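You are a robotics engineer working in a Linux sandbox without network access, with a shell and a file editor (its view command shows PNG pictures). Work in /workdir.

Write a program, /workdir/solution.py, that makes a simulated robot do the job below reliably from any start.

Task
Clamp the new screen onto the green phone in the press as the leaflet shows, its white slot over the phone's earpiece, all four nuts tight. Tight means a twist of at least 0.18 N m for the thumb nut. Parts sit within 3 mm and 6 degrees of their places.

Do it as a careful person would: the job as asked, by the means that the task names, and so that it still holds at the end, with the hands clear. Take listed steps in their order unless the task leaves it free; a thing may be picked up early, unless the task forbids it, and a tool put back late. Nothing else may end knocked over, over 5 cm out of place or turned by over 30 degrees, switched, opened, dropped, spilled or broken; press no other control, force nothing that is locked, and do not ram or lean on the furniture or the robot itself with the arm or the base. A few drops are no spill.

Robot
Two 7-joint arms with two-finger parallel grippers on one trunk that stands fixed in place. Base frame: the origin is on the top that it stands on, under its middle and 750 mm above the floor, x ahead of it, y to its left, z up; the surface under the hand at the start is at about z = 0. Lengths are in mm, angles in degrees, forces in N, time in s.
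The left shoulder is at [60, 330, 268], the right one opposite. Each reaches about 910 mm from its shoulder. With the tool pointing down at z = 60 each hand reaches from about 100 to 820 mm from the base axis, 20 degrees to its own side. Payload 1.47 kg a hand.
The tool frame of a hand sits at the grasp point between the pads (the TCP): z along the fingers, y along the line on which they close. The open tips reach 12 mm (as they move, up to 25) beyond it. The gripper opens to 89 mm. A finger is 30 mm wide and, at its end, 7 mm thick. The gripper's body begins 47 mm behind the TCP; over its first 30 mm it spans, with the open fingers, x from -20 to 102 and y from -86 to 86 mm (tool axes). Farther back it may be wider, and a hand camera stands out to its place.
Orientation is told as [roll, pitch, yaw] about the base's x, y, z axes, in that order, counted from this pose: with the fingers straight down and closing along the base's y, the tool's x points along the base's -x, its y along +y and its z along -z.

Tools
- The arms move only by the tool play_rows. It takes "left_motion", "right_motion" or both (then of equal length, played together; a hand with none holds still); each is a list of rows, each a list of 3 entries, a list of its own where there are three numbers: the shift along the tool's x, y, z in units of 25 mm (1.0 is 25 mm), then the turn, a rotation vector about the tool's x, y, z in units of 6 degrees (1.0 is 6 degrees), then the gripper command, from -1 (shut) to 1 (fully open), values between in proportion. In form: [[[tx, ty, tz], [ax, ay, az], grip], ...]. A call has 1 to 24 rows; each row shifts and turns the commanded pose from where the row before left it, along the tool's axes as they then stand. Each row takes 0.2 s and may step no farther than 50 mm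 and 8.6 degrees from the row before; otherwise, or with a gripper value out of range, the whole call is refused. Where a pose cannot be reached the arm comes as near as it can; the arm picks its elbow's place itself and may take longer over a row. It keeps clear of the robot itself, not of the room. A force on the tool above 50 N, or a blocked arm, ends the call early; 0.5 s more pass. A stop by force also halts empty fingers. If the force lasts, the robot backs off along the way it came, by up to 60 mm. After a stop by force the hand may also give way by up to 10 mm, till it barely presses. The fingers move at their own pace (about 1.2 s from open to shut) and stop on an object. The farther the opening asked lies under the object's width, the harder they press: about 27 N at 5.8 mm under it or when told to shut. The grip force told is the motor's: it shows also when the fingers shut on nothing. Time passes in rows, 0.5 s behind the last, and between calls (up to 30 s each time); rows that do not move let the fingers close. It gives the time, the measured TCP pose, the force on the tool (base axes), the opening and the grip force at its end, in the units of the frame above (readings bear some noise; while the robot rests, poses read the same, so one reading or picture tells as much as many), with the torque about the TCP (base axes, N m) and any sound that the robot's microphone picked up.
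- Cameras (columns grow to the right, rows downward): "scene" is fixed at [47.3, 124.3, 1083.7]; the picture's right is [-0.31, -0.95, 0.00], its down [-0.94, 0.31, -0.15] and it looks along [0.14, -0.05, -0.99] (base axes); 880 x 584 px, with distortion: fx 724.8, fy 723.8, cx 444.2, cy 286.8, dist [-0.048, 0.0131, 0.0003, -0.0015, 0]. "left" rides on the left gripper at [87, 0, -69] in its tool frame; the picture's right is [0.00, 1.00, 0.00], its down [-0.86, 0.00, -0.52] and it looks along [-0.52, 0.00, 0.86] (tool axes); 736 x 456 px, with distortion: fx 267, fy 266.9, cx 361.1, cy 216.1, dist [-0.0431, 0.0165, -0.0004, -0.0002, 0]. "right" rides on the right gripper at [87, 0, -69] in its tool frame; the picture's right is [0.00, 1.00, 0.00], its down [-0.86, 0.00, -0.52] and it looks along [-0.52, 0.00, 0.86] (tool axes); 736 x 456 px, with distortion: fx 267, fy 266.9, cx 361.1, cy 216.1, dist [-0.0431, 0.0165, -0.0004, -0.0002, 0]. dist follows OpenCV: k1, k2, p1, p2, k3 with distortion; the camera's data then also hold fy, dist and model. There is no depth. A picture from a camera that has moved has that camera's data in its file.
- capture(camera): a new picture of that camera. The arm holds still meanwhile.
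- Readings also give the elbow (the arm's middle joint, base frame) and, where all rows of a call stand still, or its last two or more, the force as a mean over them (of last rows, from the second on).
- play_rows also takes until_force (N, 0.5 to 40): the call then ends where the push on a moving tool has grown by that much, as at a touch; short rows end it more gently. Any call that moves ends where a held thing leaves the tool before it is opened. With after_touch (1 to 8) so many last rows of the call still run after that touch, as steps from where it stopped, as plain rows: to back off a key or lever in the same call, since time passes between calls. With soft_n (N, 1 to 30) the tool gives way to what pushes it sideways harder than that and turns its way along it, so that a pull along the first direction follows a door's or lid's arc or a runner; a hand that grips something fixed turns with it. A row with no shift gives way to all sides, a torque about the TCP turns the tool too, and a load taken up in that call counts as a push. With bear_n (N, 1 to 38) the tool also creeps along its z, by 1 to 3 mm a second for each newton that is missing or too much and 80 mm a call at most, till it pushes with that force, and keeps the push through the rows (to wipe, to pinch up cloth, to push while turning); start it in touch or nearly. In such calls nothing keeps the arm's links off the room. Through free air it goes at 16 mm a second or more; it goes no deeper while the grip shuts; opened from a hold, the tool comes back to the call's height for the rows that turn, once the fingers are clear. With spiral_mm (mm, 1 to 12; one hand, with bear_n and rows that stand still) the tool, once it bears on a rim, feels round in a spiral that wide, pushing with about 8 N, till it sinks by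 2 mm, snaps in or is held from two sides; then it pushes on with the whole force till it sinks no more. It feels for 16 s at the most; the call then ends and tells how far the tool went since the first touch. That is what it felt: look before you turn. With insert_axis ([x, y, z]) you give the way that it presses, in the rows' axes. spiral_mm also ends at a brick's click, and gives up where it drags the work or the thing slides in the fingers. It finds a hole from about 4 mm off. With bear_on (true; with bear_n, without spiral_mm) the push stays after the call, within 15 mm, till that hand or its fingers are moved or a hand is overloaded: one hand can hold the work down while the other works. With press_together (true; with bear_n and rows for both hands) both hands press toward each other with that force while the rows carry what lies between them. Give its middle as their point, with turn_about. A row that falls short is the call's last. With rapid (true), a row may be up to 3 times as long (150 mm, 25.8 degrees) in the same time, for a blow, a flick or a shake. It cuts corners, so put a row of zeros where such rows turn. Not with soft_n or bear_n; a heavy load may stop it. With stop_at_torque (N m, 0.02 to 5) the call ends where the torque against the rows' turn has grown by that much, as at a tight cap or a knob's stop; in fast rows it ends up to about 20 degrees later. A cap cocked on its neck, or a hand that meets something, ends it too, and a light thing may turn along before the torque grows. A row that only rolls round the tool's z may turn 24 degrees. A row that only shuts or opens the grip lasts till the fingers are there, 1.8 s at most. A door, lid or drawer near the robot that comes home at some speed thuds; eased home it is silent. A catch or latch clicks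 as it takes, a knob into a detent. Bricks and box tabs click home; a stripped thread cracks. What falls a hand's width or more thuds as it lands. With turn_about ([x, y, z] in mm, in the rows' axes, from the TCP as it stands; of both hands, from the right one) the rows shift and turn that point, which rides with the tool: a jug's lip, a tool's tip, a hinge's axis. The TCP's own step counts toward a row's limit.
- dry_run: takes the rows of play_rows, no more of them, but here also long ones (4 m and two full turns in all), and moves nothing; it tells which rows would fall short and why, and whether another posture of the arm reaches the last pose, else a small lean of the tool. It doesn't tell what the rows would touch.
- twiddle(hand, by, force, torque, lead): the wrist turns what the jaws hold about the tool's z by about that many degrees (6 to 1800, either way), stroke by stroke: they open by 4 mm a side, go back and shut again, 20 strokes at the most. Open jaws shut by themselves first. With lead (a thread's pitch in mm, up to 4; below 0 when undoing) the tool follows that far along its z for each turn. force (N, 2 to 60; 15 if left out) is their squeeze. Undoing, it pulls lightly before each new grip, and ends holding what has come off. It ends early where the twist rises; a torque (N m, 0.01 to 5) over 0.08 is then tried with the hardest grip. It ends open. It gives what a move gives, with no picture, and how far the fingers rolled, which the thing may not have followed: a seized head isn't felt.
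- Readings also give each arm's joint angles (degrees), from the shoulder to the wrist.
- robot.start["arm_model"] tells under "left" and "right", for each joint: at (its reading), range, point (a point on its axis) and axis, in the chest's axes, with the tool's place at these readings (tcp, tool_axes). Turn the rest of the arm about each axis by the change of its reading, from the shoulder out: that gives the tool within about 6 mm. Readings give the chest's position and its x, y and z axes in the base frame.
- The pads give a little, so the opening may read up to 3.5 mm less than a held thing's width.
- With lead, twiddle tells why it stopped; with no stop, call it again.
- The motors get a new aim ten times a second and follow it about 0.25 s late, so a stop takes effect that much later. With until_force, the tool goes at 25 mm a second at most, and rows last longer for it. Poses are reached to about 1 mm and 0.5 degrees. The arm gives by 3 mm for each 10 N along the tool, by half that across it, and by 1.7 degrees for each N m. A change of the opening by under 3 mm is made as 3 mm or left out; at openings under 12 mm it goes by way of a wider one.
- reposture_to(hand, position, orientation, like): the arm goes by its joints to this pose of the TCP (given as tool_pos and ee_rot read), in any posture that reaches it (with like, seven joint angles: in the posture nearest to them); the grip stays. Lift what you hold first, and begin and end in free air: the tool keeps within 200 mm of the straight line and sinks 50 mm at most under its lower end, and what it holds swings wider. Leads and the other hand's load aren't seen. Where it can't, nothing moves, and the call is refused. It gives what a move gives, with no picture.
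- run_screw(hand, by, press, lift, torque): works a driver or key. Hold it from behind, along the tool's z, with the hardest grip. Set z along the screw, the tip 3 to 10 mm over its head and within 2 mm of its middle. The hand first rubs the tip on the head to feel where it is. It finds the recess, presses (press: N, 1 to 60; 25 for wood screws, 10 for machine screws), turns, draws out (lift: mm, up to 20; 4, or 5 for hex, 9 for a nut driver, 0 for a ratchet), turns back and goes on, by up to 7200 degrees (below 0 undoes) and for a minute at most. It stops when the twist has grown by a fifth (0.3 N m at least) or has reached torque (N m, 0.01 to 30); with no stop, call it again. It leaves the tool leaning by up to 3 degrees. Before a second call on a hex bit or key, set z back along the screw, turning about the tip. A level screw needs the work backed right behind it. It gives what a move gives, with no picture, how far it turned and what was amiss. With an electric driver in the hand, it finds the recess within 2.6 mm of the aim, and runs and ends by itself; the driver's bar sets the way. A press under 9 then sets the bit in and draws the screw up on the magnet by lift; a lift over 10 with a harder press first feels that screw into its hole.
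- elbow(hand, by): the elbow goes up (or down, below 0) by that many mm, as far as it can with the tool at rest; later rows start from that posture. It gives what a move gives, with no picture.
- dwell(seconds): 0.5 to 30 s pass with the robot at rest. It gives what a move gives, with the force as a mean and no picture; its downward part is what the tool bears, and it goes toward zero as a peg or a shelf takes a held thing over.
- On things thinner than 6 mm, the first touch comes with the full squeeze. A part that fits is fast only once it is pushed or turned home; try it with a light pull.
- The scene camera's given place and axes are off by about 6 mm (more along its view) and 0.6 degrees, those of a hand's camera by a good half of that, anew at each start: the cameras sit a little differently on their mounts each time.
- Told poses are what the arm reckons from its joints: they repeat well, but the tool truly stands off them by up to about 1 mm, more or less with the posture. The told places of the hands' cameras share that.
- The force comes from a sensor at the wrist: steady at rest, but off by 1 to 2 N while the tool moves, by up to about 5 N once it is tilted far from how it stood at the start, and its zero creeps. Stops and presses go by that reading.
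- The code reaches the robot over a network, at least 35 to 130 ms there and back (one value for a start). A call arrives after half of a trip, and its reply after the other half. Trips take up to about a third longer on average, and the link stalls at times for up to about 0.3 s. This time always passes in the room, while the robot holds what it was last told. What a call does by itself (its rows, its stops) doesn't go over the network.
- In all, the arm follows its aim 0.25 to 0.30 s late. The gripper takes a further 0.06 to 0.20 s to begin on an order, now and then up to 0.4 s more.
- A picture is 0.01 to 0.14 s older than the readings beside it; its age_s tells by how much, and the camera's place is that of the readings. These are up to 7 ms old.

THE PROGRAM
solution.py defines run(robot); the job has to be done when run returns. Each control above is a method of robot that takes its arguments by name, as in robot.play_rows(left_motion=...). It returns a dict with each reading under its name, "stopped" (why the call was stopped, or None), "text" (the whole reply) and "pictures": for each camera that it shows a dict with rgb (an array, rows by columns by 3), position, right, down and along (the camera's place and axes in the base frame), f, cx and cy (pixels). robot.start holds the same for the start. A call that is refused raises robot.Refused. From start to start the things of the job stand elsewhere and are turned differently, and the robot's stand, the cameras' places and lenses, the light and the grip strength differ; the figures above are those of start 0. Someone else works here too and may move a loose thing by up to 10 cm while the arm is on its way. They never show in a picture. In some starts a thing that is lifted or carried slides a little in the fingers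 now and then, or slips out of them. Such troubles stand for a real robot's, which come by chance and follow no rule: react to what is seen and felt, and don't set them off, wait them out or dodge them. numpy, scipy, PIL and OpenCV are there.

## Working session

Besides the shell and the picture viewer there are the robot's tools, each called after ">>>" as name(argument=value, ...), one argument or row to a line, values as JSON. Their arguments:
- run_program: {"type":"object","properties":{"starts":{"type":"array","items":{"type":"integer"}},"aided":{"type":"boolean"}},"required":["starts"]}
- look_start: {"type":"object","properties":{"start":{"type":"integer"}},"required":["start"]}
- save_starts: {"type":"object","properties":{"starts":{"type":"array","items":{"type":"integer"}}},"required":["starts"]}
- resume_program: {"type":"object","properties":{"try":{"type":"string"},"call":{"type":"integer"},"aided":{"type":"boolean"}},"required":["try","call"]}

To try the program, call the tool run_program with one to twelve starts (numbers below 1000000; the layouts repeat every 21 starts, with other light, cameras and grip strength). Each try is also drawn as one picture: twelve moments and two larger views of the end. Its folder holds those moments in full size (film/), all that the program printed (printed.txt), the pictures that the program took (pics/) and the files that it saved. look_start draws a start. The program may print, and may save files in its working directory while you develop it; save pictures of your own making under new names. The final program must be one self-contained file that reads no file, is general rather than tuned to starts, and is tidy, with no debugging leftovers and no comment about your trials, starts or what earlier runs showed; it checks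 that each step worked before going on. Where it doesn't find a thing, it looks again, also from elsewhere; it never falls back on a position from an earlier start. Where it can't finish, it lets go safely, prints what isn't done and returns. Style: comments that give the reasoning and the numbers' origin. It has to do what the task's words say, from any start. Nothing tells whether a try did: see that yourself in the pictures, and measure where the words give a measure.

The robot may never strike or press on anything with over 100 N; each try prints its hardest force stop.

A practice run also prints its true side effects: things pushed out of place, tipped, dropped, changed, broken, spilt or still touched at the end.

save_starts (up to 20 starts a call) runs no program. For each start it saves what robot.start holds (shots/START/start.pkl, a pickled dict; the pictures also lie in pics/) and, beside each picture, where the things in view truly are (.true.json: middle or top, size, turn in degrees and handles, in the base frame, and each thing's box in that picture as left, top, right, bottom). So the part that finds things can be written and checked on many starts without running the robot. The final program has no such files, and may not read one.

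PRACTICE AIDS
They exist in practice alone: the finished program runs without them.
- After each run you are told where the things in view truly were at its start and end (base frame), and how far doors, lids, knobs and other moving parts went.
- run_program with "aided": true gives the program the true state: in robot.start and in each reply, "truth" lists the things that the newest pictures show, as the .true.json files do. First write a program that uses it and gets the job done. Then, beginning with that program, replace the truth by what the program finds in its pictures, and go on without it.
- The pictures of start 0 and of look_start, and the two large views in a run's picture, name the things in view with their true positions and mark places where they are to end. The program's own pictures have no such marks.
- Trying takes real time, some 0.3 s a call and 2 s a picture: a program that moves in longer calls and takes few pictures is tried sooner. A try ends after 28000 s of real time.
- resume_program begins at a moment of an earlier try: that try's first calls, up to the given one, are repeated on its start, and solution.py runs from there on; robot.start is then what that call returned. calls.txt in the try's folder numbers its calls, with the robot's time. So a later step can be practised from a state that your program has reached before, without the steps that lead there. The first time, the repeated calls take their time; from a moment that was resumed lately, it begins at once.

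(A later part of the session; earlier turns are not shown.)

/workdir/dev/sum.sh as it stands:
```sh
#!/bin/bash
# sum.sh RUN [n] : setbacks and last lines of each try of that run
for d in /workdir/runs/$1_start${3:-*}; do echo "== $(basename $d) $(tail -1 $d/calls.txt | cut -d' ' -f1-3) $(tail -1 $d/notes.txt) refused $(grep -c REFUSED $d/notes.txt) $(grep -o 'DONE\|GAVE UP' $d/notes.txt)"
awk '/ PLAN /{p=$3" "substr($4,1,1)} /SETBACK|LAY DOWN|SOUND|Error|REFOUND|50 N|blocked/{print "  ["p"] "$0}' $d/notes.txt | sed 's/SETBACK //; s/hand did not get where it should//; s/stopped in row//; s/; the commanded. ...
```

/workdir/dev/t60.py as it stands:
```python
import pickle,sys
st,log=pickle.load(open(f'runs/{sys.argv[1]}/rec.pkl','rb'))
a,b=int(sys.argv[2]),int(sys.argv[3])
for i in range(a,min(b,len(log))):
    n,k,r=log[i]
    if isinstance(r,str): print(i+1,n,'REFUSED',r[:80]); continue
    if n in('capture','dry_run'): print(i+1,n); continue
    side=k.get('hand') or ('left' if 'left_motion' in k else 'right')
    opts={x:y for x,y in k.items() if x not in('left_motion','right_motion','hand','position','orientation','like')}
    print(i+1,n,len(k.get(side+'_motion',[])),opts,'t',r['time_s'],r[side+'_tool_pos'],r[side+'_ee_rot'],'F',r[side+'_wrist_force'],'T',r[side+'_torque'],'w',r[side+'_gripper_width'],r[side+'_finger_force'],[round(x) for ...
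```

>>> run_program(
  starts=[370,371,372,373,374,375,376,377,378,379,380],
)

```text
start 370: the program ran to its end; ended at 1634 s after 1087 calls; force stops 0; side effects: none; picture: runs/064_start370/film.png
truly, at the start (base frame, mm): press base middle [321.0, 293.0, 32.0], turned -81.0 degrees; corner stop middle [258.0, -74.0, 10.0], turned 63.0 degrees; corner stop middle [228.0, 445.0, 10.0], turned -2.0 degrees; corner stop middle [457.0, 413.0, 10.0], turned -111.0 degrees; corner stop middle [184.0, 135.0, 10.0], turned -12.0 degrees; silicone pad middle [465.0, 175.0, 3.0], turned -102.0 degrees; screenless phone middle [184.0, 583.0, 4.0], turned 22.0 degrees; new screen middle [354.0, 480.0, 13.0], turned -90.0 degrees; press plate middle [494.0, 604.0, 5.0], turned 80.0 degrees; clamp bar middle [153.0, 230.0, 6.0], turned -82.0 degrees; clamp bar middle [310.0, 96.0, 6.0], turned -67.0 degrees; thick washer middle [242.0, 3.0, 12.0], turned -90.0 degrees; thick washer middle [292.0, 3.0, 12.0], turned -90.0 degrees; thick washer middle [342.0, 3.0, 12.0], turned -90.0 degrees; thick washer middle [392.0, 3.0, 12.0], turned -90.0 degrees; thumb nut middle [50.0, 147.0, 8.0], turned -83.0 degrees
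truly, at the end (base frame, mm): press base middle [321.0, 293.0, 32.0], turned -81.0 degrees; corner stop middle [299.0, 222.0, 24.0], turned -171.0 degrees; corner stop middle [278.0, 355.0, 24.0], turned 99.0 degrees; corner stop middle [342.0, 365.0, 24.0], turned 9.0 degrees; corner stop middle [363.0, 232.0, 24.0], turned -82.0 degrees; silicone pad middle [321.0, 294.0, 17.0], turned -81.0 degrees; screenless phone middle [321.0, 294.0, 24.0], turned -81.0 degrees; new screen middle [321.0, 294.0, 27.0], turned -81.0 degrees; press plate middle [322.0, 294.0, 33.0], turned 99.0 degrees; clamp bar middle [315.0, 332.0, 44.0], turned -81.0 degrees; clamp bar middle [327.0, 254.0, 44.0], turned -81.0 degrees; thick washer middle [279.0, 246.0, 52.0], turned -103.0 degrees; thick washer middle [374.0, 261.0, 52.0], turned -50.0 degrees; thick washer middle [362.0, 340.0, 52.0], turned -51.0 degrees; thumb nut middle [267.0, 325.0, 63.0], turned 112.0 degrees; thumb nut middle [279.0, 246.0, 63.0], turned 83.0 degrees
Not done (there is no free way for the right hand): 1 nut to put on, 3 nut to make fast, 4 stop to make fast

start 371: the program ran to its end; ended at 1755 s after 1065 calls; force stops 0; side effects: none; picture: runs/064_start371/film.png
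truly, at the start (base frame, mm): press base middle [394.0, 256.0, 32.0], turned 79.0 degrees; corner stop middle [224.0, 370.0, 10.0], turned -130.0 degrees; corner stop middle [241.0, 288.0, 10.0], turned -66.0 degrees; corner stop middle [191.0, 541.0, 10.0], turned -92.0 degrees; corner stop middle [122.0, 237.0, 10.0], turned -99.0 degrees; silicone pad middle [464.0, 52.0, 3.0], turned 74.0 degrees; screenless phone middle [282.0, 486.0, 4.0], turned 72.0 degrees; new screen middle [354.0, 480.0, 13.0], turned -90.0 degrees; press plate middle [379.0, 640.0, 5.0], turned -173.0 degrees; clamp bar middle [224.0, 192.0, 6.0], turned 128.0 degrees; clamp bar middle [99.0, -125.0, 6.0], turned 155.0 degrees; thick washer middle [242.0, 3.0, 12.0], turned -90.0 degrees; thick washer middle [292.0, 3.0, 12.0], turned -90.0 degrees; thick washer middle [354.0, 3.0, 12.0], turned -89.0 degrees; thick washer middle [392.0, 3.0, 12.0], turned -90.0 degrees; thumb nut middle [564.0, -68.0, 8.0], turned -118.0 degrees
truly, at the end (base frame, mm): press base middle [394.0, 256.0, 32.0], turned 79.0 degrees; corner stop middle [439.0, 316.0, 24.0], turned -11.0 degrees; corner stop middle [414.0, 184.0, 24.0], turned -102.0 degrees; corner stop middle [350.0, 196.0, 24.0], turned 170.0 degrees; corner stop middle [376.0, 328.0, 24.0], turned 80.0 degrees; silicone pad middle [395.0, 255.0, 16.0], turned 79.0 degrees; screenless phone middle [395.0, 256.0, 23.0], turned 79.0 degrees; new screen middle [395.0, 256.0, 27.0], turned 79.0 degrees; press plate middle [394.0, 255.0, 33.0], turned 79.0 degrees; clamp bar middle [387.0, 216.0, 44.0], turned 80.0 degrees; clamp bar middle [403.0, 294.0, 44.0], turned -101.0 degrees; thick washer middle [355.0, 303.0, 52.0], turned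 -41.0 degrees; thick washer middle [340.0, 225.0, 52.0], turned -72.0 degrees; thick washer middle [434.0, 208.0, 52.0], turned -87.0 degrees; thumb nut middle [449.0, 286.0, 62.0], turned -170.0 degrees; thumb nut middle [355.0, 304.0, 62.0], turned 140.0 degrees
The screen is clamped on the phone, and all four nuts are tight.

start 372: the program ran to its end; ended at 1804 s after 1088 calls; force stops 0; side effects: none; picture: runs/064_start372/film.png
truly, at the start (base frame, mm): press base middle [375.0, 291.0, 32.0], turned -146.0 degrees; corner stop middle [394.0, -89.0, 10.0], turned -162.0 degrees; corner stop middle [190.0, 364.0, 10.0], turned 165.0 degrees; corner stop middle [75.0, 164.0, 10.0], turned -177.0 degrees; corner stop middle [203.0, 100.0, 10.0], turned -93.0 degrees; silicone pad middle [467.0, 70.0, 3.0], turned -90.0 degrees; screenless phone middle [195.0, 534.0, 4.0], turned 134.0 degrees; new screen middle [354.0, 480.0, 13.0], turned -90.0 degrees; press plate middle [444.0, 514.0, 5.0], turned -101.0 degrees; clamp bar middle [178.0, 217.0, 6.0], turned 50.0 degrees; clamp bar middle [220.0, -104.0, 6.0], turned -92.0 degrees; thick washer middle [242.0, 3.0, 12.0], turned -90.0 degrees; thick washer middle [292.0, 3.0, 12.0], turned -90.0 degrees; thick washer middle [342.0, 3.0, 12.0], turned -90.0 degrees; thick washer middle [392.0, 3.0, 12.0], turned -90.0 degrees; thumb nut middle [329.0, -92.0, 8.0], turned 29.0 degrees
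truly, at the end (base frame, mm): press base middle [374.0, 290.0, 32.0], turned -145.0 degrees; corner stop middle [411.0, 355.0, 24.0], turned 35.0 degrees; corner stop middle [300.0, 278.0, 24.0], turned 125.0 degrees; corner stop middle [447.0, 302.0, 24.0], turned -56.0 degrees; corner stop middle [337.0, 225.0, 24.0], turned -145.0 degrees; silicone pad middle [374.0, 290.0, 16.0], turned 35.0 degrees; screenless phone middle [374.0, 290.0, 23.0], turned 35.0 degrees; new screen middle [374.0, 290.0, 27.0], turned 35.0 degrees; press plate middle [374.0, 290.0, 33.0], turned -146.0 degrees; clamp bar middle [340.0, 267.0, 44.0], turned 35.0 degrees; clamp bar middle [406.0, 313.0, 44.0], turned 35.0 degrees; thick washer middle [314.0, 307.0, 52.0], turned -85.0 degrees; thick washer middle [368.0, 228.0, 52.0], turned -87.0 degrees; thick washer middle [434.0, 273.0, 52.0], turned -55.0 degrees; thumb nut middle [313.0, 307.0, 62.0], turned 167.0 degrees; thumb nut middle [379.0, 352.0, 62.0], turned 47.0 degrees
The screen is clamped on the phone, and all four nuts are tight.

start 373: the program ran to its end; ended at 1789 s after 1071 calls; force stops 0; side effects: none; picture: runs/064_start373/film.png
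truly, at the start (base frame, mm): press base middle [397.0, 264.0, 32.0], turned -100.0 degrees; corner stop middle [101.0, 85.0, 10.0], turned 142.0 degrees; corner stop middle [325.0, -70.0, 10.0], turned -10.0 degrees; corner stop middle [281.0, 311.0, 10.0], turned 113.0 degrees; corner stop middle [150.0, 259.0, 10.0], turned 79.0 degrees; silicone pad middle [467.0, 70.0, 3.0], turned -90.0 degrees; screenless phone middle [155.0, 507.0, 4.0], turned -172.0 degrees; new screen middle [354.0, 480.0, 13.0], turned -90.0 degrees; press plate middle [490.0, 574.0, 5.0], turned 44.0 degrees; clamp bar middle [287.0, 109.0, 6.0], turned -86.0 degrees; clamp bar middle [293.0, 54.0, 6.0], turned 96.0 degrees; thick washer middle [242.0, 3.0, 12.0], turned -90.0 degrees; thick washer middle [302.0, 4.0, 12.0], turned -89.0 degrees; thick washer middle [342.0, 3.0, 12.0], turned -90.0 degrees; thick washer middle [392.0, 3.0, 12.0], turned -90.0 degrees; thumb nut middle [545.0, -42.0, 8.0], turned -28.0 degrees
truly, at the end (base frame, mm): press base middle [396.0, 265.0, 32.0], turned -99.0 degrees; corner stop middle [438.0, 326.0, 24.0], turned -9.0 degrees; corner stop middle [418.0, 193.0, 24.0], turned -99.0 degrees; corner stop middle [354.0, 203.0, 24.0], turned 170.0 degrees; corner stop middle [374.0, 336.0, 24.0], turned 81.0 degrees; silicone pad middle [395.0, 265.0, 16.0], turned -98.0 degrees; screenless phone middle [396.0, 264.0, 23.0], turned 81.0 degrees; new screen middle [396.0, 264.0, 27.0], turned 81.0 degrees; press plate middle [397.0, 264.0, 33.0], turned 82.0 degrees; clamp bar middle [391.0, 225.0, 44.0], turned -99.0 degrees; clamp bar middle [401.0, 304.0, 44.0], turned 81.0 degrees; thick washer middle [449.0, 296.0, 52.0], turned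 -39.0 degrees; thick washer middle [343.0, 233.0, 52.0], turned -68.0 degrees; thick washer middle [355.0, 311.0, 52.0], turned -79.0 degrees; thick washer middle [437.0, 218.0, 52.0], turned -69.0 degrees; thumb nut middle [437.0, 218.0, 62.0], turned -91.0 degrees
The screen is clamped on the phone, and all four nuts are tight.

start 374: the program ran to its end; ended at 1662 s after 1044 calls; force stops 0; side effects: none; picture: runs/064_start374/film.png
truly, at the start (base frame, mm): press base middle [326.0, 244.0, 32.0], turned -11.0 degrees; corner stop middle [58.0, 140.0, 10.0], turned -131.0 degrees; corner stop middle [50.0, 236.0, 10.0], turned -170.0 degrees; corner stop middle [93.0, -4.0, 10.0], turned -65.0 degrees; corner stop middle [178.0, 269.0, 10.0], turned 139.0 degrees; silicone pad middle [359.0, 63.0, 3.0], turned -90.0 degrees; screenless phone middle [180.0, 445.0, 4.0], turned -171.0 degrees; new screen middle [304.0, 430.0, 13.0], turned -90.0 degrees; press plate middle [425.0, 536.0, 5.0], turned -87.0 degrees; clamp bar middle [231.0, 95.0, 6.0], turned -123.0 degrees; clamp bar middle [212.0, -148.0, 6.0], turned 106.0 degrees; thick washer middle [192.0, -47.0, 12.0], turned -90.0 degrees; thick washer middle [242.0, -47.0, 12.0], turned -90.0 degrees; thick washer middle [304.0, -47.0, 12.0], turned -91.0 degrees; thick washer middle [342.0, -47.0, 12.0], turned -90.0 degrees; thumb nut middle [131.0, 133.0, 8.0], turned 172.0 degrees
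truly, at the end (base frame, mm): press base middle [327.0, 243.0, 32.0], turned -11.0 degrees; corner stop middle [387.0, 199.0, 24.0], turned -102.0 degrees; corner stop middle [267.0, 289.0, 24.0], turned 79.0 degrees; corner stop middle [399.0, 262.0, 24.0], turned -11.0 degrees; corner stop middle [255.0, 225.0, 24.0], turned 168.0 degrees; screenless phone middle [327.0, 244.0, 23.0], turned 169.0 degrees; new screen middle [327.0, 244.0, 27.0], turned 169.0 degrees; press plate middle [328.0, 244.0, 33.0], turned 169.0 degrees; clamp bar middle [288.0, 252.0, 44.0], turned 169.0 degrees; clamp bar middle [367.0, 235.0, 44.0], turned 169.0 degrees; thumb nut middle [278.0, 204.0, 62.0], turned 72.0 degrees; thumb nut middle [297.0, 298.0, 62.0], turned -159.0 degrees; thumb nut middle [357.0, 189.0, 62.0], turned -17.0 degrees; thumb nut middle [376.0, 283.0, 62.0], turned 54.0 degrees; zoom barrel middle [427.0, -680.0, 51.0], turned -90.0 degrees; eyepiece middle [332.0, -675.0, 22.0], turned -90.0 degrees
The screen is clamped on the phone, and all four nuts are tight.

start 375: the program ran to its end; ended at 1951 s after 1161 calls; force stops 0; side effects: none; picture: runs/064_start375/film.png
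truly, at the start (base frame, mm): press base middle [299.0, 378.0, 32.0], turned -92.0 degrees; corner stop middle [191.0, 332.0, 10.0], turned -71.0 degrees; corner stop middle [108.0, 490.0, 10.0], turned 105.0 degrees; corner stop middle [65.0, 190.0, 10.0], turned -7.0 degrees; corner stop middle [164.0, 230.0, 10.0], turned -168.0 degrees; silicone pad middle [417.0, 170.0, 3.0], turned -90.0 degrees; screenless phone middle [154.0, 643.0, 4.0], turned 14.0 degrees; new screen middle [302.0, 583.0, 13.0], turned -94.0 degrees; press plate middle [411.0, 607.0, 5.0], turned -80.0 degrees; clamp bar middle [168.0, 454.0, 6.0], turned -6.0 degrees; clamp bar middle [425.0, 314.0, 6.0], turned -30.0 degrees; thick washer middle [192.0, 103.0, 12.0], turned -90.0 degrees; thick washer middle [242.0, 103.0, 12.0], turned -90.0 degrees; thick washer middle [292.0, 103.0, 12.0], turned -90.0 degrees; thick washer middle [342.0, 103.0, 12.0], turned -90.0 degrees; thumb nut middle [483.0, 74.0, 8.0], turned -21.0 degrees
truly, at the end (base frame, mm): press base middle [299.0, 378.0, 32.0], turned -92.0 degrees; corner stop middle [329.0, 309.0, 24.0], turned -92.0 degrees; corner stop middle [334.0, 444.0, 24.0], turned -2.0 degrees; corner stop middle [269.0, 447.0, 24.0], turned 88.0 degrees; corner stop middle [264.0, 312.0, 24.0], turned 177.0 degrees; silicone pad middle [299.0, 378.0, 16.0], turned -91.0 degrees; screenless phone middle [299.0, 378.0, 23.0], turned -92.0 degrees; new screen middle [299.0, 378.0, 27.0], turned -92.0 degrees; press plate middle [300.0, 377.0, 33.0], turned -92.0 degrees; clamp bar middle [297.0, 338.0, 44.0], turned 87.0 degrees; clamp bar middle [301.0, 417.0, 44.0], turned -92.0 degrees; thick washer middle [346.0, 336.0, 52.0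], turned -28.0 degrees; thick washer middle [348.0, 416.0, 52.0], turned -33.0 degrees; thumb nut middle [345.0, 336.0, 62.0], turned -78.0 degrees; thumb nut middle [249.0, 340.0, 62.0], turned 73.0 degrees; thumb nut middle [348.0, 416.0, 62.0], turned 87.0 degrees
The screen is clamped on the phone, and all four nuts are tight.

start 376: the program ran to its end; ended at 1731 s after 1082 calls; force stops 0; side effects: none; picture: runs/064_start376/film.png
truly, at the start (base frame, mm): press base middle [349.0, 284.0, 32.0], turned -90.0 degrees; corner stop middle [100.0, 78.0, 10.0], turned 86.0 degrees; corner stop middle [476.0, 265.0, 10.0], turned -83.0 degrees; corner stop middle [242.0, 376.0, 10.0], turned 101.0 degrees; corner stop middle [233.0, 213.0, 10.0], turned -119.0 degrees; silicone pad middle [467.0, 70.0, 3.0], turned -90.0 degrees; screenless phone middle [232.0, 491.0, 4.0], turned -95.0 degrees; new screen middle [354.0, 480.0, 13.0], turned -90.0 degrees; press plate middle [438.0, 477.0, 5.0], turned -97.0 degrees; clamp bar middle [324.0, 153.0, 6.0], turned 88.0 degrees; clamp bar middle [352.0, 60.0, 6.0], turned 106.0 degrees; thick washer middle [242.0, 3.0, 12.0], turned -90.0 degrees; thick washer middle [282.0, 3.0, 12.0], turned -92.0 degrees; thick washer middle [342.0, 3.0, 12.0], turned -90.0 degrees; thick washer middle [392.0, 3.0, 12.0], turned -90.0 degrees; thumb nut middle [258.0, -60.0, 8.0], turned -20.0 degrees
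truly, at the end (base frame, mm): press base middle [349.0, 284.0, 32.0], turned -89.0 degrees; corner stop middle [316.0, 351.0, 24.0], turned 91.0 degrees; corner stop middle [382.0, 217.0, 24.0], turned -90.0 degrees; corner stop middle [380.0, 352.0, 24.0], turned 2.0 degrees; corner stop middle [318.0, 216.0, 24.0], turned -180.0 degrees; silicone pad middle [348.0, 284.0, 16.0], turned -89.0 degrees; screenless phone middle [349.0, 284.0, 23.0], turned -89.0 degrees; new screen middle [350.0, 284.0, 27.0], turned -89.0 degrees; press plate middle [349.0, 283.0, 33.0], turned -89.0 degrees; clamp bar middle [347.0, 324.0, 44.0], turned 91.0 degrees; clamp bar middle [350.0, 244.0, 44.0], turned 91.0 degrees; thick washer middle [302.0, 243.0, 52.0], turned -59.0 degrees; thick washer middle [397.0, 244.0, 52.0], turned -61.0 degrees; thumb nut middle [301.0, 243.0, 62.0], turned -120.0 degrees; thumb nut middle [300.0, 323.0, 62.0], turned -77.0 degrees; thumb nut middle [397.0, 245.0, 62.0], turned 58.0 degrees
The screen is clamped on the phone, and all four nuts are tight.

start 377: the program ran to its end; ended at 1930 s after 1192 calls; force stops 1, the hardest at 50 N; side effects: none; picture: runs/064_start377/film.png
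truly, at the start (base frame, mm): press base middle [349.0, 207.0, 32.0], turned 177.0 degrees; corner stop middle [110.0, 127.0, 10.0], turned -18.0 degrees; corner stop middle [186.0, 148.0, 10.0], turned -153.0 degrees; corner stop middle [171.0, 283.0, 10.0], turned 52.0 degrees; silicone pad middle [459.0, -7.0, 3.0], turned -85.0 degrees; screenless phone middle [159.0, 458.0, 4.0], turned -24.0 degrees; new screen middle [350.0, 382.0, 13.0], turned -89.0 degrees; press plate middle [535.0, 463.0, 5.0], turned -111.0 degrees; clamp bar middle [333.0, 55.0, 6.0], turned -147.0 degrees; clamp bar middle [274.0, -55.0, 6.0], turned -89.0 degrees; thick washer middle [242.0, -97.0, 12.0], turned -90.0 degrees; thick washer middle [292.0, -97.0, 12.0], turned -90.0 degrees; thick washer middle [342.0, -97.0, 12.0], turned -90.0 degrees; thick washer middle [392.0, -97.0, 12.0], turned -90.0 degrees; thumb nut middle [375.0, -205.0, 8.0], turned -80.0 degrees; thumb nut middle [89.0, -186.0, 8.0], turned -43.0 degrees
truly, at the end (base frame, mm): press base middle [349.0, 207.0, 32.0], turned 177.0 degrees; corner stop middle [415.0, 171.0, 24.0], turned -94.0 degrees; corner stop middle [418.0, 236.0, 24.0], turned -3.0 degrees; corner stop middle [280.0, 178.0, 24.0], turned 177.0 degrees; corner stop middle [284.0, 243.0, 24.0], turned 89.0 degrees; silicone pad middle [349.0, 208.0, 16.0], turned -3.0 degrees; screenless phone middle [349.0, 207.0, 23.0], turned -3.0 degrees; new screen middle [350.0, 207.0, 27.0], turned -3.0 degrees; press plate middle [350.0, 207.0, 33.0], turned 177.0 degrees; clamp bar middle [389.0, 206.0, 44.0], turned 178.0 degrees; clamp bar middle [310.0, 209.0, 44.0], turned 177.0 degrees; thick washer middle [307.0, 161.0, 52.0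], turned -64.0 degrees; thick washer middle [387.0, 157.0, 52.0], turned -67.0 degrees; thumb nut middle [392.0, 253.0, 62.0], turned -86.0 degrees; thumb nut middle [312.0, 257.0, 62.0], turned -43.0 degrees; thumb nut middle [306.0, 161.0, 62.0], turned -171.0 degrees
The screen is clamped on the phone, and all four nuts are tight.

start 378: the program ran to its end; ended at 1152 s after 732 calls; force stops 0; side effects: none; picture: runs/064_start378/film.png
truly, at the start (base frame, mm): press base middle [397.0, 226.0, 32.0], turned -5.0 degrees; corner stop middle [88.0, 110.0, 10.0], turned 123.0 degrees; corner stop middle [187.0, 290.0, 10.0], turned -121.0 degrees; corner stop middle [317.0, 479.0, 10.0], turned -166.0 degrees; corner stop middle [203.0, 222.0, 10.0], turned -112.0 degrees; silicone pad middle [440.0, 57.0, 3.0], turned -71.0 degrees; screenless phone middle [202.0, 449.0, 4.0], turned -115.0 degrees; new screen middle [354.0, 380.0, 13.0], turned -90.0 degrees; press plate middle [504.0, 427.0, 5.0], turned 178.0 degrees; clamp bar middle [287.0, 52.0, 6.0], turned 159.0 degrees; clamp bar middle [160.0, -99.0, 6.0], turned 131.0 degrees; thick washer middle [242.0, -97.0, 12.0], turned -90.0 degrees; thick washer middle [292.0, -97.0, 12.0], turned -90.0 degrees; thick washer middle [342.0, -97.0, 12.0], turned -90.0 degrees; thick washer middle [392.0, -97.0, 12.0], turned -90.0 degrees; thumb nut middle [451.0, -81.0, 8.0], turned 16.0 degrees
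truly, at the end (base frame, mm): press base middle [397.0, 225.0, 32.0], turned -4.0 degrees; corner stop middle [328.0, 198.0, 24.0], turned 176.0 degrees; corner stop middle [467.0, 253.0, 24.0], turned -4.0 degrees; corner stop middle [332.0, 262.0, 24.0], turned 86.0 degrees; corner stop middle [462.0, 188.0, 24.0], turned -94.0 degrees; silicone pad middle [398.0, 226.0, 17.0], turned -4.0 degrees; screenless phone middle [398.0, 225.0, 24.0], turned 176.0 degrees; press plate middle [397.0, 226.0, 33.0], turned 176.0 degrees; clamp bar middle [357.0, 228.0, 44.0], turned 176.0 degrees; clamp bar middle [437.0, 223.0, 44.0], turned 176.0 degrees; thick washer middle [361.0, 277.0, 52.0], turned -34.0 degrees; thick washer middle [353.0, 181.0, 53.0], turned -69.0 degrees; thick washer middle [434.0, 175.0, 53.0], turned -47.0 degrees; thumb nut middle [434.0, 175.0, 63.0], turned -86.0 degrees; thumb nut middle [441.0, 270.0, 63.0], turned -18.0 degrees; thumb nut middle [354.0, 180.0, 63.0], turned -177.0 degrees
Not done (the nut can be neither grasped nor slid clear): 1 nut to put on, 3 nut to make fast, 4 stop to make fast

start 379: the program ran to its end; ended at 1882 s after 1107 calls; force stops 0; side effects: none; picture: runs/064_start379/film.png
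truly, at the start (base frame, mm): press base middle [345.0, 363.0, 32.0], turned 140.0 degrees; corner stop middle [435.0, 65.0, 10.0], turned -86.0 degrees; corner stop middle [303.0, 169.0, 10.0], turned -65.0 degrees; corner stop middle [181.0, 451.0, 10.0], turned 180.0 degrees; corner stop middle [174.0, 385.0, 10.0], turned -38.0 degrees; silicone pad middle [462.0, 165.0, 3.0], turned -88.0 degrees; screenless phone middle [159.0, 569.0, 4.0], turned -176.0 degrees; new screen middle [354.0, 580.0, 13.0], turned -90.0 degrees; press plate middle [440.0, 581.0, 5.0], turned -111.0 degrees; clamp bar middle [337.0, 225.0, 6.0], turned -90.0 degrees; clamp bar middle [68.0, 203.0, 6.0], turned -108.0 degrees; thick washer middle [242.0, 103.0, 12.0], turned -90.0 degrees; thick washer middle [306.0, 103.0, 12.0], turned -92.0 degrees; thick washer middle [342.0, 103.0, 12.0], turned -90.0 degrees; thick washer middle [392.0, 103.0, 12.0], turned -90.0 degrees; thumb nut middle [82.0, 62.0, 8.0], turned 100.0 degrees
truly, at the end (base frame, mm): press base middle [345.0, 363.0, 32.0], turned 140.0 degrees; corner stop middle [417.0, 346.0, 24.0], turned -41.0 degrees; corner stop middle [376.0, 295.0, 24.0], turned -128.0 degrees; corner stop middle [272.0, 381.0, 24.0], turned 142.0 degrees; corner stop middle [313.0, 431.0, 24.0], turned 51.0 degrees; silicone pad middle [346.0, 364.0, 16.0], turned -39.0 degrees; screenless phone middle [344.0, 364.0, 23.0], turned 140.0 degrees; new screen middle [344.0, 363.0, 27.0], turned 140.0 degrees; press plate middle [345.0, 364.0, 33.0], turned 140.0 degrees; clamp bar middle [375.0, 337.0, 44.0], turned -40.0 degrees; clamp bar middle [315.0, 388.0, 44.0], turned 140.0 degrees; thick washer middle [406.0, 375.0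, 52.0], turned -41.0 degrees; thick washer middle [345.0, 301.0, 52.0], turned -65.0 degrees; thumb nut middle [283.0, 352.0, 62.0], turned 101.0 degrees; thumb nut middle [344.0, 426.0, 62.0], turned 115.0 degrees; thumb nut middle [345.0, 301.0, 62.0], turned -13.0 degrees
The screen is clamped on the phone, and all four nuts are tight.

start 380: the program ran to its end; ended at 1846 s after 1127 calls; force stops 0; side effects: none; picture: runs/064_start380/film.png
truly, at the start (base frame, mm): press base middle [361.0, 297.0, 32.0], turned -99.0 degrees; corner stop middle [460.0, 73.0, 10.0], turned 16.0 degrees; corner stop middle [162.0, 297.0, 10.0], turned -167.0 degrees; corner stop middle [126.0, -75.0, 10.0], turned 42.0 degrees; corner stop middle [225.0, 346.0, 10.0], turned 98.0 degrees; silicone pad middle [556.0, -25.0, 3.0], turned 74.0 degrees; screenless phone middle [224.0, 536.0, 4.0], turned -131.0 degrees; new screen middle [354.0, 480.0, 13.0], turned -90.0 degrees; press plate middle [477.0, 603.0, 5.0], turned 44.0 degrees; clamp bar middle [284.0, 97.0, 6.0], turned -9.0 degrees; clamp bar middle [130.0, 79.0, 6.0], turned -40.0 degrees; thick washer middle [242.0, 3.0, 12.0], turned -90.0 degrees; thick washer middle [292.0, 3.0, 12.0], turned -90.0 degrees; thick washer middle [342.0, 3.0, 12.0], turned -90.0 degrees; thick washer middle [392.0, 3.0, 12.0], turned -90.0 degrees; thumb nut middle [235.0, -173.0, 8.0], turned 39.0 degrees
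truly, at the end (base frame, mm): press base middle [360.0, 297.0, 32.0], turned -99.0 degrees; corner stop middle [382.0, 225.0, 24.0], turned -100.0 degrees; corner stop middle [403.0, 359.0, 24.0], turned -9.0 degrees; corner stop middle [318.0, 235.0, 24.0], turned 171.0 degrees; corner stop middle [339.0, 368.0, 24.0], turned 81.0 degrees; silicone pad middle [361.0, 296.0, 16.0], turned 81.0 degrees; screenless phone middle [361.0, 297.0, 23.0], turned -99.0 degrees; press plate middle [361.0, 296.0, 33.0], turned 82.0 degrees; clamp bar middle [354.0, 257.0, 44.0], turned 81.0 degrees; clamp bar middle [367.0, 335.0, 44.0], turned -99.0 degrees; thick washer middle [319.0, 343.0, 52.0], turned -41.0 degrees; thick washer middle [307.0, 264.0, 52.0], turned -70.0 degrees; thick washer middle [413.0, 328.0, 52.0], turned -38.0 degrees; thick washer middle [402.0, 250.0, 52.0], turned -65.0 degrees; thumb nut middle [307.0, 265.0, 61.0], turned -49.0 degrees; thumb nut middle [414.0, 329.0, 62.0], turned -50.0 degrees
The screen is clamped on the phone, and all four nuts are tight.
```

```bash
cd /workdir; dev/sum.sh 064 16
```

```text
== 064_start370 1083 1633.5 s cpu 129 refused 4 GAVE UP
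  [phone l] 185 the phone slipped out of the fingers
  [phone l] 192 REFOUND phone [257 498 7.5] 6.2 None 0.83 []
  [bar r] 306 there is no free way for the right hand
  [nut r] 437 the nut slipped out of the fingers
  [nut r] 444 REFOUND nut [321 -70 0.00] 0.00 None 0.86 []
  [nut r] 538 the nut slipped out of the fingers
  [nut r] 545 REFOUND nut [129 149 0.00] 0.00 None 0.86 []
  [nut l] 563 the left  ( 24 : the held thing left the tool; the co
  [nut l] 570 REFOUND nut [469 239 0.00] 0.00 None 0.90 []
  [nut l] 583 the left  ( 5 : the held thing left the tool; the com
  [nut l] 590 REFOUND nut [464 266 14.1] 90 None 0.78 []
  [nut r] 768 there is no free way for the right hand
  [nut r] 784 there is no free way for the right hand
  [nut r] 799 there is no free way for the right hand
  [nut r] 814 there is no free way for the right hand
  [nut r] 829 there is no free way for the right hand
== 064_start371 1065 1755.3 s cpu 98 refused 0 DONE
  [stop l] 114 the stop slipped out of the fingers
  [stop l] 121 REFOUND stop [431 381 19.0] 180 None 0.79 []
  [stop l] 188 REFOUND stop [423 415 23] 90 None 0.75 []
  [stop l] 199 the fingers did not get hold of the stop
  [stop l] 207 REFOUND stop [424 414 23] 90 None 0.74 []
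  [stop l] 222 REFOUND stop [418 418 23] 90 None 0.72 []
  [stop l] 243 REFOUND stop [412 405 23] 90 None 0.71 []
  [stop l] 264 REFOUND stop [412 400 0.00] 0.00 None 0.79 []
  [screen l] 344 the screen is not where it was
  [screen l] 351 REFOUND screen [362 482 12.0] 0.00 None 0.77 []
  [screen l] 367 the screen slipped out of the fingers
  [screen l] 374 REFOUND screen [399 258 28] 4.6 None 0.55 []
  [screen l] 390 REFOUND screen [395 257 26] 0.95 0 0.86 []
  [washer l] 483 the washer slipped out of the fingers
  [washer l] 490 REFOUND washer [507 58 0.00] 0.00 None 0.90 []
== 064_start372 1088 1803.6 s cpu 96 refused 0 DONE
  [pad l] 200 the pad slipped out of the fingers
  [pad l] 207 REFOUND pad [442 125 0.00] 0.00 None 0.69 []
  [washer r] 351 the washer slipped out of the fingers
  [washer r] 358 REFOUND washer [383 187 0.00] 0.00 None 0.84 []
  [nut l] 555 the nut slipped out of the fingers
  [nut l] 562 REFOUND nut [400 64 16.0] 180 None 0.79 []
  [nut l] 576 the nut slipped out of the fingers
  [nut l] 583 REFOUND nut [438 235 5.7] 45 None 0.83 []
  [nut l] 597 the nut slipped out of the fingers
  [nut l] 604 REFOUND nut [370 -31 16.0] 180 None 0.69 []
  [nut l] 626 REFOUND nut [409 83 0.00] 0.00 None 0.84 []
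  [nut l] 724 REFOUND nut [448 146 0.00] 0.00 None 0.86 []
  [nut l] 822 REFOUND nut [372 88 0.00] 0.00 None 0.78 []
== 064_start373 1068 1789.0 s cpu 80 refused 3 DONE
  [stop l] 95 the stop is not where it was
  [stop l] 103 REFOUND stop [117 139 0.00] 0.00 None 0.78 []
  [stop r] 118 there is no free way for the right hand
  [stop l] 175 the stop slipped out of the fingers
  [stop l] 182 REFOUND stop [274 156 8.0] 90 None 0.73 []
  [stop l] 203 REFOUND stop [284 158 0.00] 0.00 None 0.75 []
  [pad l] 237 the pad slipped out of the fingers
  [pad l] 244 REFOUND pad [395 266 13.7] 1.3 0 0.79 []
  [bar l] 342 the bar slipped out of the fingers
  [bar l] 349 REFOUND bar [318 104 0.00] 0.00 None 0.82 []
  [washer l] 422 the washer slipped out of the fingers
  [washer l] 429 REFOUND washer [341 3.0 10.0] 0.00 None 0.84 []
== 064_start374 1041 1662.0 s cpu 76 refused 3 DONE
  [stop r] 72 the stop is not where it was
  [stop r] 79 REFOUND stop [90 -79 0.00] 0.00 None 0.85 []
  [stop r] 94 the stop slipped out of the fingers
  [stop r] 101 REFOUND stop [402 255 14.0] 0.00 None 0.75 []
  [stop r] 155 there is no free way for the right hand
  [nut r] 479 the nut slipped out of the fingers
  [nut r] 492 REFOUND nut [380 84 14.1] 90 None 0.77 []
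  [nut r] 747 REFOUND nut [386 73 0.00] 0.00 None 0.81 []
  [nut r] 950 NUT 0 [-0.24 0.24] 53 0.93
== 064_start375 1158 1951.2 s cpu 99 refused 3 DONE
  [stop r] 54 the right  ( 7 : the held thing left the tool; the c
  [stop r] 66 REFOUND stop [173 159 0.00] 0.00 None 0.84 []
  [stop r] 72 REFOUND stop [123 186 19.0] 180 None 0.86 []
  [stop r] 91 there is no free way for the right hand
  [stop l] 180 the stop slipped out of the fingers
  [stop l] 187 REFOUND stop [225 522 0.00] 0.00 None 0.82 []
  [stop r] 215 the stop is not where it was
  [stop r] 222 REFOUND stop [123 185 0.00] 0.00 None 0.84 []
  [washer r] 476 the washer slipped out of the fingers
  [washer r] 483 REFOUND washer [277 180 0.00] 0.00 None 0.83 []
  [nut r] 606 the nut slipped out of the fingers
  [nut r] 613 REFOUND nut [241 239 0.00] 0.00 None 0.90 []
  [nut r] 618 the right arm could not carry the nut that way
  [nut l] 816 the nut slipped out of the fingers
  [nut l] 823 REFOUND nut [436 346 0.00] 0.00 None 0.89 []
== 064_start376 1081 1730.8 s cpu 84 refused 1 DONE
  [stop r] 115 the right arm could not carry the stop that way
  [plate l] 248 the plate is not where it was
  [plate l] 255 REFOUND plate [467 525 0.00] 0.00 None 0.86 []
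  [bar l] 308 the bar slipped out of the fingers
  [bar l] 315 REFOUND bar [421 179 0.00] 0.00 None 0.92 []
  [nut r] 630 the right  ( 5 : the held thing left the tool; the c
  [nut r] 637 REFOUND nut [275 125 0.00] 0.00 None 0.79 []
  [nut l] 735 the nut slipped out of the fingers
  [nut l] 742 REFOUND nut [504 52 16.0] 180 None 0.74 []
  [nut l] 763 REFOUND nut [452 121 14.1] 90 None 0.53 []
  [nut l] 784 REFOUND nut [441 135 16.0] 180 None 0.73 []
  [nut l] 806 REFOUND nut [453 121 0.00] 0.00 None 0.83 []
  [nut l] 819 the left  ( 11 : the held thing left the tool; the co
  [nut l] 826 REFOUND nut [470 280 0.00] 0.00 None 0.85 []
  [nut l] 950 NUT 3 [-0.15 -0.39] 54 0.91
== 064_start377 1181 1929.5 s cpu 108 refused 11 DONE
  [stop r] 92 there is no free way for the right hand
  [stop r] 101 there is no free way for the right hand
  [stop l] 117 the stop slipped out of the fingers
  [stop l] 124 REFOUND stop [185 282 0.00] 0.00 None 0.83 []
  [stop r] 135 the stop is not where it was
  [stop r] 142 REFOUND stop [224 354 0.00] 0.00 None 0.68 []
  [stop r] 152 there is no free way for the right hand
  [stop l] 211 the stop slipped out of the fingers
  [stop l] 223 REFOUND stop [205 150 0.00] 0.00 None 0.71 []
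  [pad r] 257 the pad slipped out of the fingers
  [pad r] 264 REFOUND pad [375 85 13.7] 174 None 0.78 []
  [pad r] 284 REFOUND pad [454 83 0.00] 0.00 None 0.89 []
  [phone l] 335 the left  ( 15 : the held thing left the tool; the co
  [phone l] 342 REFOUND phone [399 291 8.8] 13.4 None 0.76 []
  [phone l] 348 REFOUND screen [349 391 12.0] 0.00 None 0.80 []
  [phone l] 360 the left  ( 7 : the held thing left the tool; the com
== 064_start378 732 1152.0 s cpu 79 refused 0 GAVE UP
  [nut l] 542 the nut slipped out of the fingers
  [nut l] 549 REFOUND nut [508 237 16.0] 180 None 0.76 []
  [nut l] 641 no hand can take the nut
  [nut l] 650 REFOUND nut [508 237 16.0] 180 None 0.80 []
  [nut l] 650 the nut can be neither grasped nor slid clear
  [nut l] 650 no hand can take the nut
  [nut l] 660 REFOUND nut [508 237 16.0] 180 None 0.77 []
  [nut l] 660 the nut can be neither grasped nor slid clear
  [nut l] 660 no hand can take the nut
  [nut l] 670 REFOUND nut [508 237 16.0] 180 None 0.76 []
  [nut l] 670 the nut can be neither grasped nor slid clear
  [nut l] 670 no hand can take the nut
  [nut l] 680 REFOUND nut [508 237 16.0] 180 None 0.81 []
  [nut l] 680 the nut can be neither grasped nor slid clear
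  [nut l] 680 no hand can take the nut
  [nut l] 690 REFOUND nut [508 237 16.0] 180 None 0.81 []
== 064_start379 1107 1882.2 s cpu 118 refused 0 DONE
  [bar r] 281 the bar slipped out of the fingers
  [bar r] 284 there is no free way for the right hand
  [bar r] 318 REFOUND bar [138 207 12.0] 90 None 0.73 []
  [bar l] 331 the bar slipped out of the fingers
  [bar l] 338 REFOUND bar [297 105 9.8] 2.5 None 0.88 []
  [bar l] 344 REFOUND washer [367 109 10.0] 0.00 None 0.86 []
  [bar l] 350 REFOUND washer [334 83 2.1] 13.3 None 0.75 []
  [bar l] 366 REFOUND bar [297 187 0.00] 0.00 None 0.98 []
  [washer l] 470 the left  ( 7 : the force on the tool changed by as m
  [washer l] 478 REFOUND washer [334 83 1.8] 14.3 None 0.77 []
  [washer l] 493 REFOUND washer [334 41 0.00] 0.00 None 0.82 []
  [nut r] 782 the nut slipped out of the fingers
  [nut r] 789 REFOUND nut [83 61 0.00] 0.00 None 0.87 []
== 064_start380 1123 1845.9 s cpu 94 refused 4 DONE
  [stop r] 99 the stop slipped out of the fingers
  [stop r] 106 REFOUND stop [264 186 0.00] 0.00 None 0.85 []
  [stop r] 145 there is no free way for the right hand
  [phone l] 219 the phone slipped out of the fingers
  [phone l] 226 REFOUND phone [285 409 9.7] 8.7 None 0.80 []
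  [phone l] 232 REFOUND screen [337 480 13.2] 7.3 None 0.75 []
  [screen l] 272 the screen is not where it was
  [screen l] 279 REFOUND screen [338 481 12.0] 0.00 None 0.86 []
  [screen l] 294 REFOUND screen [277 496 0.00] 0.00 None 0.96 []
  [nut l] 563 the nut slipped out of the fingers
  [nut l] 570 REFOUND nut [447 295 16.0] 180 None 0.81 []
  [nut l] 664 the nut slipped out of the fingers
  [nut l] 671 REFOUND nut [197 17.1 0.00] 0.00 None 0.90 []
  [nut r] 754 no hand can take the nut
  [nut r] 764 REFOUND nut [447 294 16.0] 180 None 0.76 []
  [nut r] 779 REFOUND nut [468 282 16.0] 180 None 0.81 []
```

```bash
cd /workdir; awk '$1>=750 && $1<=850' runs/064_start370/notes.txt | cut -c1-170; python3 dev/t60.py 064_start370 750 790 | cut -c1-200; grep -B12 -A8 "50 N" runs/064_start377/notes.txt | cut -c1-170
```

```text
750 press [0.22 0.46 -0.26] -0.56 0.83
750 placed [0.40 -0.06 -0.17 0.34 0.17 0.02] 0.96
750 SNAP 746
750 PLAN nut right [464 266 14.1] None 5.7 0.00 62 [57 69 -0.92 41 0.91 70 -109]
756 follow [0.00 -0.69 -0.00] 0.81 0.00
759 follow [0.00 -0.69 -0.00] 0.80 0
761 grip 0.10 [-0.40 0.10 0.20]
763 down [-1.0 0.08 -1.1] [-0.60 0.30 -1.1] False
765 SNAP 761
768 SETBACK there is no free way for the right hand
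768 SNAP 764
784 SETBACK there is no free way for the right hand
784 SNAP 780
799 SETBACK there is no free way for the right hand
799 SNAP 795
814 SETBACK there is no free way for the right hand
814 SNAP 810
829 SETBACK there is no free way for the right hand
829 SNAP 825
844 SETBACK there is no free way for the right hand
844 SNAP 840
751 play_rows 1 {} t 1241.2 [267.2, 325.6, 160.0] [0.0, -0.1, 158.0] F [-0.3, 0.0, -0.1] T [0.01, -0.03, 0.02] w 40.8 0.0 [79, 52, -14, 52, 11, 77, 90] 
752 reposture_to 0 {} t 1243.7 [279.1, -70.9, 339.1] [0.0, 0.0, 157.7] F [-0.2, 0.4, -0.1] T [-0.07, -0.02, 0.03] w 40.8 0.1 [81, -30, -23, 124, -11, 84, 84] 
753 reposture_to 0 {} t 1248.4 [278.7, -67.5, 339.2] [0.1, 0.2, -14.7] F [-0.2, 0.2, -0.4] T [-0.04, -0.02, 0.03] w 40.8 0.0 [54, -27, -3, 124, -1, 82, -114] 
754 reposture_to 0 {} t 1251.1 [452.6, 271.6, 109.0] [0.0, 0.0, -14.3] F [-0.1, 0.4, -0.7] T [-0.06, 0.0, 0.03] w 40.8 0.0 [56, 70, 2, 28, -2, 83, -108] 
755 play_rows 1 {} t 1252.1 [454.0, 270.3, 106.4] [0.2, 0.3, -14.9] F [0.3, 0.9, -0.1] T [-0.13, 0.04, 0.02] w 40.8 0.0 [56, 68, 2, 31, -2, 81, -108] 
756 capture
757 dry_run
758 play_rows 2 {} t 1253.8 [453.4, 268.0, 56.6] [0.0, -0.1, -14.9] F [-0.2, 0.1, 0.0] T [-0.01, -0.02, 0.03] w 40.8 0.0 [56, 67, 2, 41, -2, 72, -108] 
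759 capture
760 play_rows 6 {'until_force': 6} t 1255.8 [451.6, 269.1, 33.5] [-0.1, 0.0, -15.8] F [-0.2, 0.2, -0.1] T [-0.03, -0.01, 0.03] w 40.8 0.1 [56, 69, 2, 42, -2, 70, -106] 
761 play_rows 1 {} t 1257.0 [451.9, 269.1, 33.9] [0.0, -0.1, -15.8] F [-0.4, 0.1, 0.2] T [-0.02, -0.05, 0.04] w 28.1 19.7 [56, 69, 2, 42, -2, 70, -106] 
762 play_rows 16 {} t 1261.1 [457.9, 326.6, 54.4] [0.3, 62.0, -89.9] F [-0.4, 0.3, -1.9] T [0.17, -0.03, -0.04] w 28.1 20.1 [24, 68, 50, 79, 68, 5, -126] 
763 play_rows 10 {'until_force': 4} t 1263.8 [458.3, 325.8, 25.3] [0.1, 62.0, -90.0] F [-0.6, 0.3, -1.1] T [0.1, -0.03, -0.04] w 28.1 19.7 [23, 72, 51, 77, 67, 5, -129] 
764 play_rows 1 {} t 1264.8 [458.5, 325.8, 25.3] [0.2, 62.0, -89.9] F [-0.3, 0.4, -1.0] T [0.12, -0.02, -0.01] w 38.0 0.0 [24, 72, 51, 77, 67, 5, -129] 
765 play_rows 3 {} t 1266.3 [457.9, 259.6, 60.7] [0.2, 62.0, -90.0] F [-0.3, 0.4, -1.1] T [0.13, -0.01, -0.01] w 38.0 0.1 [9, 65, 58, 94, 75, 3, -139] 
766 play_rows 12 {} t 1270.0 [277.9, -68.7, 341.6] [0.2, 62.0, -90.1] F [-0.4, 0.7, -1.0] T [0.1, -0.02, -0.03] w 38.0 0.0 [-124, 61, 154, 163, 39, 41, -77] 
767 play_rows 2 {} t 1271.1 [278.5, -69.7, 341.9] [0.2, 62.0, -89.9] F [-0.4, 0.7, -1.1] T [0.11, -0.02, -0.03] w 38.0 0.0 [-124, 61, 154, 162, 39, 41, -78] 
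768 play_rows 2 {} t 1272.2 [278.4, -69.6, 341.9] [0.2, 62.0, -89.9] F [-0.2, 0.6, -1.1] T [0.12, -0.01, 0.0] w 38.0 0.0 [-124, 61, 154, 162, 39, 41, -78] 
769 play_rows 1 {} t 1273.9 [278.4, -69.6, 341.8] [0.2, 62.0, -89.9] F [0.0, 0.5, -1.0] T [0.11, 0.0, 0.02] w 88.4 0.0 [-124, 61, 154, 162, 39, 41, -78] 
770 play_rows 2 {} t 1275.0 [278.4, -69.6, 341.9] [0.2, 62.0, -89.9] F [-0.3, 0.5, -1.1] T [0.12, -0.02, -0.02] w 88.4 0.0 [-124, 61, 154, 162, 39, 41, -78] 
771 play_rows 2 {} t 1276.1 [278.4, -69.6, 341.8] [0.2, 62.0, -89.9] F [-0.4, 0.5, -1.2] T [0.12, -0.02, -0.03] w 88.4 0.1 [-124, 61, 154, 162, 39, 41, -78] 
772 play_rows 2 {} t 1277.3 [280.3, -69.7, 341.9] [0.2, 62.0, -89.9] F [-0.3, 0.6, -1.1] T [0.12, -0.02, -0.02] w 88.4 0.0 [-124, 61, 154, 162, 39, 41, -78] 
773 play_rows 2 {} t 1278.4 [279.2, -70.4, 341.8] [0.2, 62.0, -89.9] F [-0.1, 0.6, -0.8] T [0.07, 0.0, 0.01] w 88.4 0.0 [-124, 61, 154, 162, 39, 41, -78] 
774 play_rows 2 {} t 1279.5 [279.3, -70.4, 341.8] [0.2, 62.0, -89.9] F [-0.5, 0.8, -1.1] T [0.1, -0.03, -0.04] w 88.4 0.0 [-124, 61, 154, 162, 39, 41, -78] 
775 play_rows 2 {} t 1280.6 [279.3, -70.4, 341.8] [0.2, 62.0, -89.9] F [-0.4, 0.7, -1.0] T [0.09, -0.02, -0.03] w 88.4 0.0 [-124, 61, 154, 162, 39, 41, -78] 
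776 play_rows 2 {} t 1281.8 [280.1, -69.5, 341.9] [0.2, 62.0, -89.9] F [-0.3, 0.6, -0.9] T [0.09, -0.02, -0.02] w 88.4 0.1 [-124, 61, 154, 162, 39, 41, -78] 
777 play_rows 2 {} t 1282.9 [279.1, -70.1, 341.9] [0.2, 62.0, -89.9] F [-0.2, 0.4, -0.9] T [0.09, -0.01, 0.01] w 88.4 0.0 [-124, 61, 154, 162, 39, 41, -78] 
778 play_rows 2 {} t 1284.0 [279.2, -70.1, 341.8] [0.2, 62.0, -89.9] F [-0.1, 0.3, -0.9] T [0.1, -0.01, 0.01] w 88.4 0.1 [-124, 61, 154, 162, 39, 41, -78] 
779 play_rows 2 {} t 1285.1 [279.2, -70.1, 341.8] [0.2, 62.0, -89.9] F [-0.2, 0.3, -0.9] T [0.1, -0.01, 0.01] w 88.4 0.1 [-124, 61, 154, 162, 39, 41, -78] 
780 play_rows 2 {} t 1286.2 [279.2, -70.1, 341.8] [0.2, 62.0, -89.9] F [-0.2, 0.4, -0.9] T [0.1, -0.01, 0.0] w 88.4 0.0 [-124, 61, 154, 162, 39, 41, -78] 
781 play_rows 2 {} t 1287.4 [279.2, -70.1, 341.8] [0.2, 62.0, -89.9] F [0.1, 0.5, -0.8] T [0.07, 0.01, 0.04] w 88.4 0.0 [-124, 61, 154, 162, 39, 41, -78] 
782 play_rows 2 {} t 1288.5 [279.2, -70.1, 341.8] [0.2, 62.0, -89.9] F [0.1, 0.3, -1.1] T [0.13, 0.01, 0.04] w 88.4 0.0 [-124, 61, 154, 162, 39, 41, -78] 
783 play_rows 2 {} t 1289.6 [279.2, -70.1, 341.8] [0.2, 62.0, -89.9] F [-0.4, 0.5, -1.0] T [0.11, -0.02, -0.02] w 88.4 0.1 [-124, 61, 154, 162, 39, 41, -78] 
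784 play_rows 2 {} t 1290.8 [279.2, -70.1, 341.8] [0.2, 62.0, -89.9] F [-0.3, 0.3, -1.0] T [0.11, -0.02, -0.01] w 88.4 0.0 [-124, 61, 154, 162, 39, 41, -78] 
785 play_rows 2 {} t 1291.9 [279.2, -70.1, 341.8] [0.2, 62.0, -89.9] F [-0.1, 0.4, -1.0] T [0.11, 0.0, 0.01] w 88.4 0.0 [-124, 61, 154, 162, 39, 41, -78] 
786 play_rows 2 {} t 1293.1 [279.2, -70.1, 341.8] [0.2, 62.0, -89.9] F [0.0, 0.3, -1.2] T [0.15, 0.0, 0.03] w 88.4 0.0 [-124, 61, 154, 162, 39, 41, -78] 
787 play_rows 2 {} t 1294.2 [279.2, -70.1, 341.8] [0.2, 62.0, -89.9] F [-0.1, 0.4, -1.1] T [0.13, 0.0, 0.02] w 88.4 0.0 [-124, 61, 154, 162, 39, 41, -78] 
788 play_rows 2 {} t 1295.3 [279.2, -70.1, 341.8] [0.2, 62.0, -89.9] F [-0.2, 0.4, -1.2] T [0.14, -0.01, 0.01] w 88.4 0.1 [-124, 61, 154, 162, 39, 41, -78] 
789 play_rows 2 {} t 1296.4 [279.2, -70.1, 341.8] [0.2, 62.0, -89.9] F [-0.2, 0.5, -1.1] T [0.12, -0.02, 0.0] w 88.4 0.0 [-124, 61, 154, 162, 39, 41, -78] 
790 play_rows 2 {} t 1297.6 [279.2, -70.1, 341.8] [0.2, 62.0, -89.9] F [-0.3, 0.2, -0.9] T [0.11, -0.02, 0.0] w 88.4 0.0 [-124, 61, 154, 162, 39, 41, -78] 
348 SNAP 338
348 PLAN phone left [399 291 8.8] None 5.9 13.4 0.00 [1.2 10.1 -0.73 143 27 31 160]
352 follow [-0.41 -0.34 -0.04] 0.92 3.2
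355 follow [-0.48 0.22 -0.02] 0.97 0
357 grip 0.10 [-0.70 0.00 0.90]
358 STOP play_rows 7 (left hand): the held thing left the tool; the commanded pose is now the measured one
360 SETBACK the left hand did not get where it should (stopped in row 7 (left hand): the held thing left the tool; the com
360 SNAP 350
367 sightings [0.81 396 306 8.9 17.0] [0.81 396 306 8.9 17.1] [0.00 351 209 21 0.00]
367 REFOUND phone [396 306 8.9] 17.0 None 0.81 []
367 SNAP 357
376 DRAG phone [396 291 12.8] [-174 47 0.00] 0.00 -1.8 []
378 STOP play_rows 19 (right hand): the force on the tool passed its limit at 50 N (the readings are from after the stop); the co
378 dragged [246 333 31] [0.10 -1.0 2.7] [] []
379 SNAP 369
387 sightings [0.77 242 342 0.00 0.00] [0.00 61 324 0.00 0.00] [0.00 350 207 21 0.00]
387 REFOUND phone [242 342 0.00] 0.00 None 0.77 []
387 neighbour screen
387 SNAP 377
398 sightings [0.80 336 396 13.3 21]
398 REFOUND screen [336 396 13.3] 21 None 0.80 []
```

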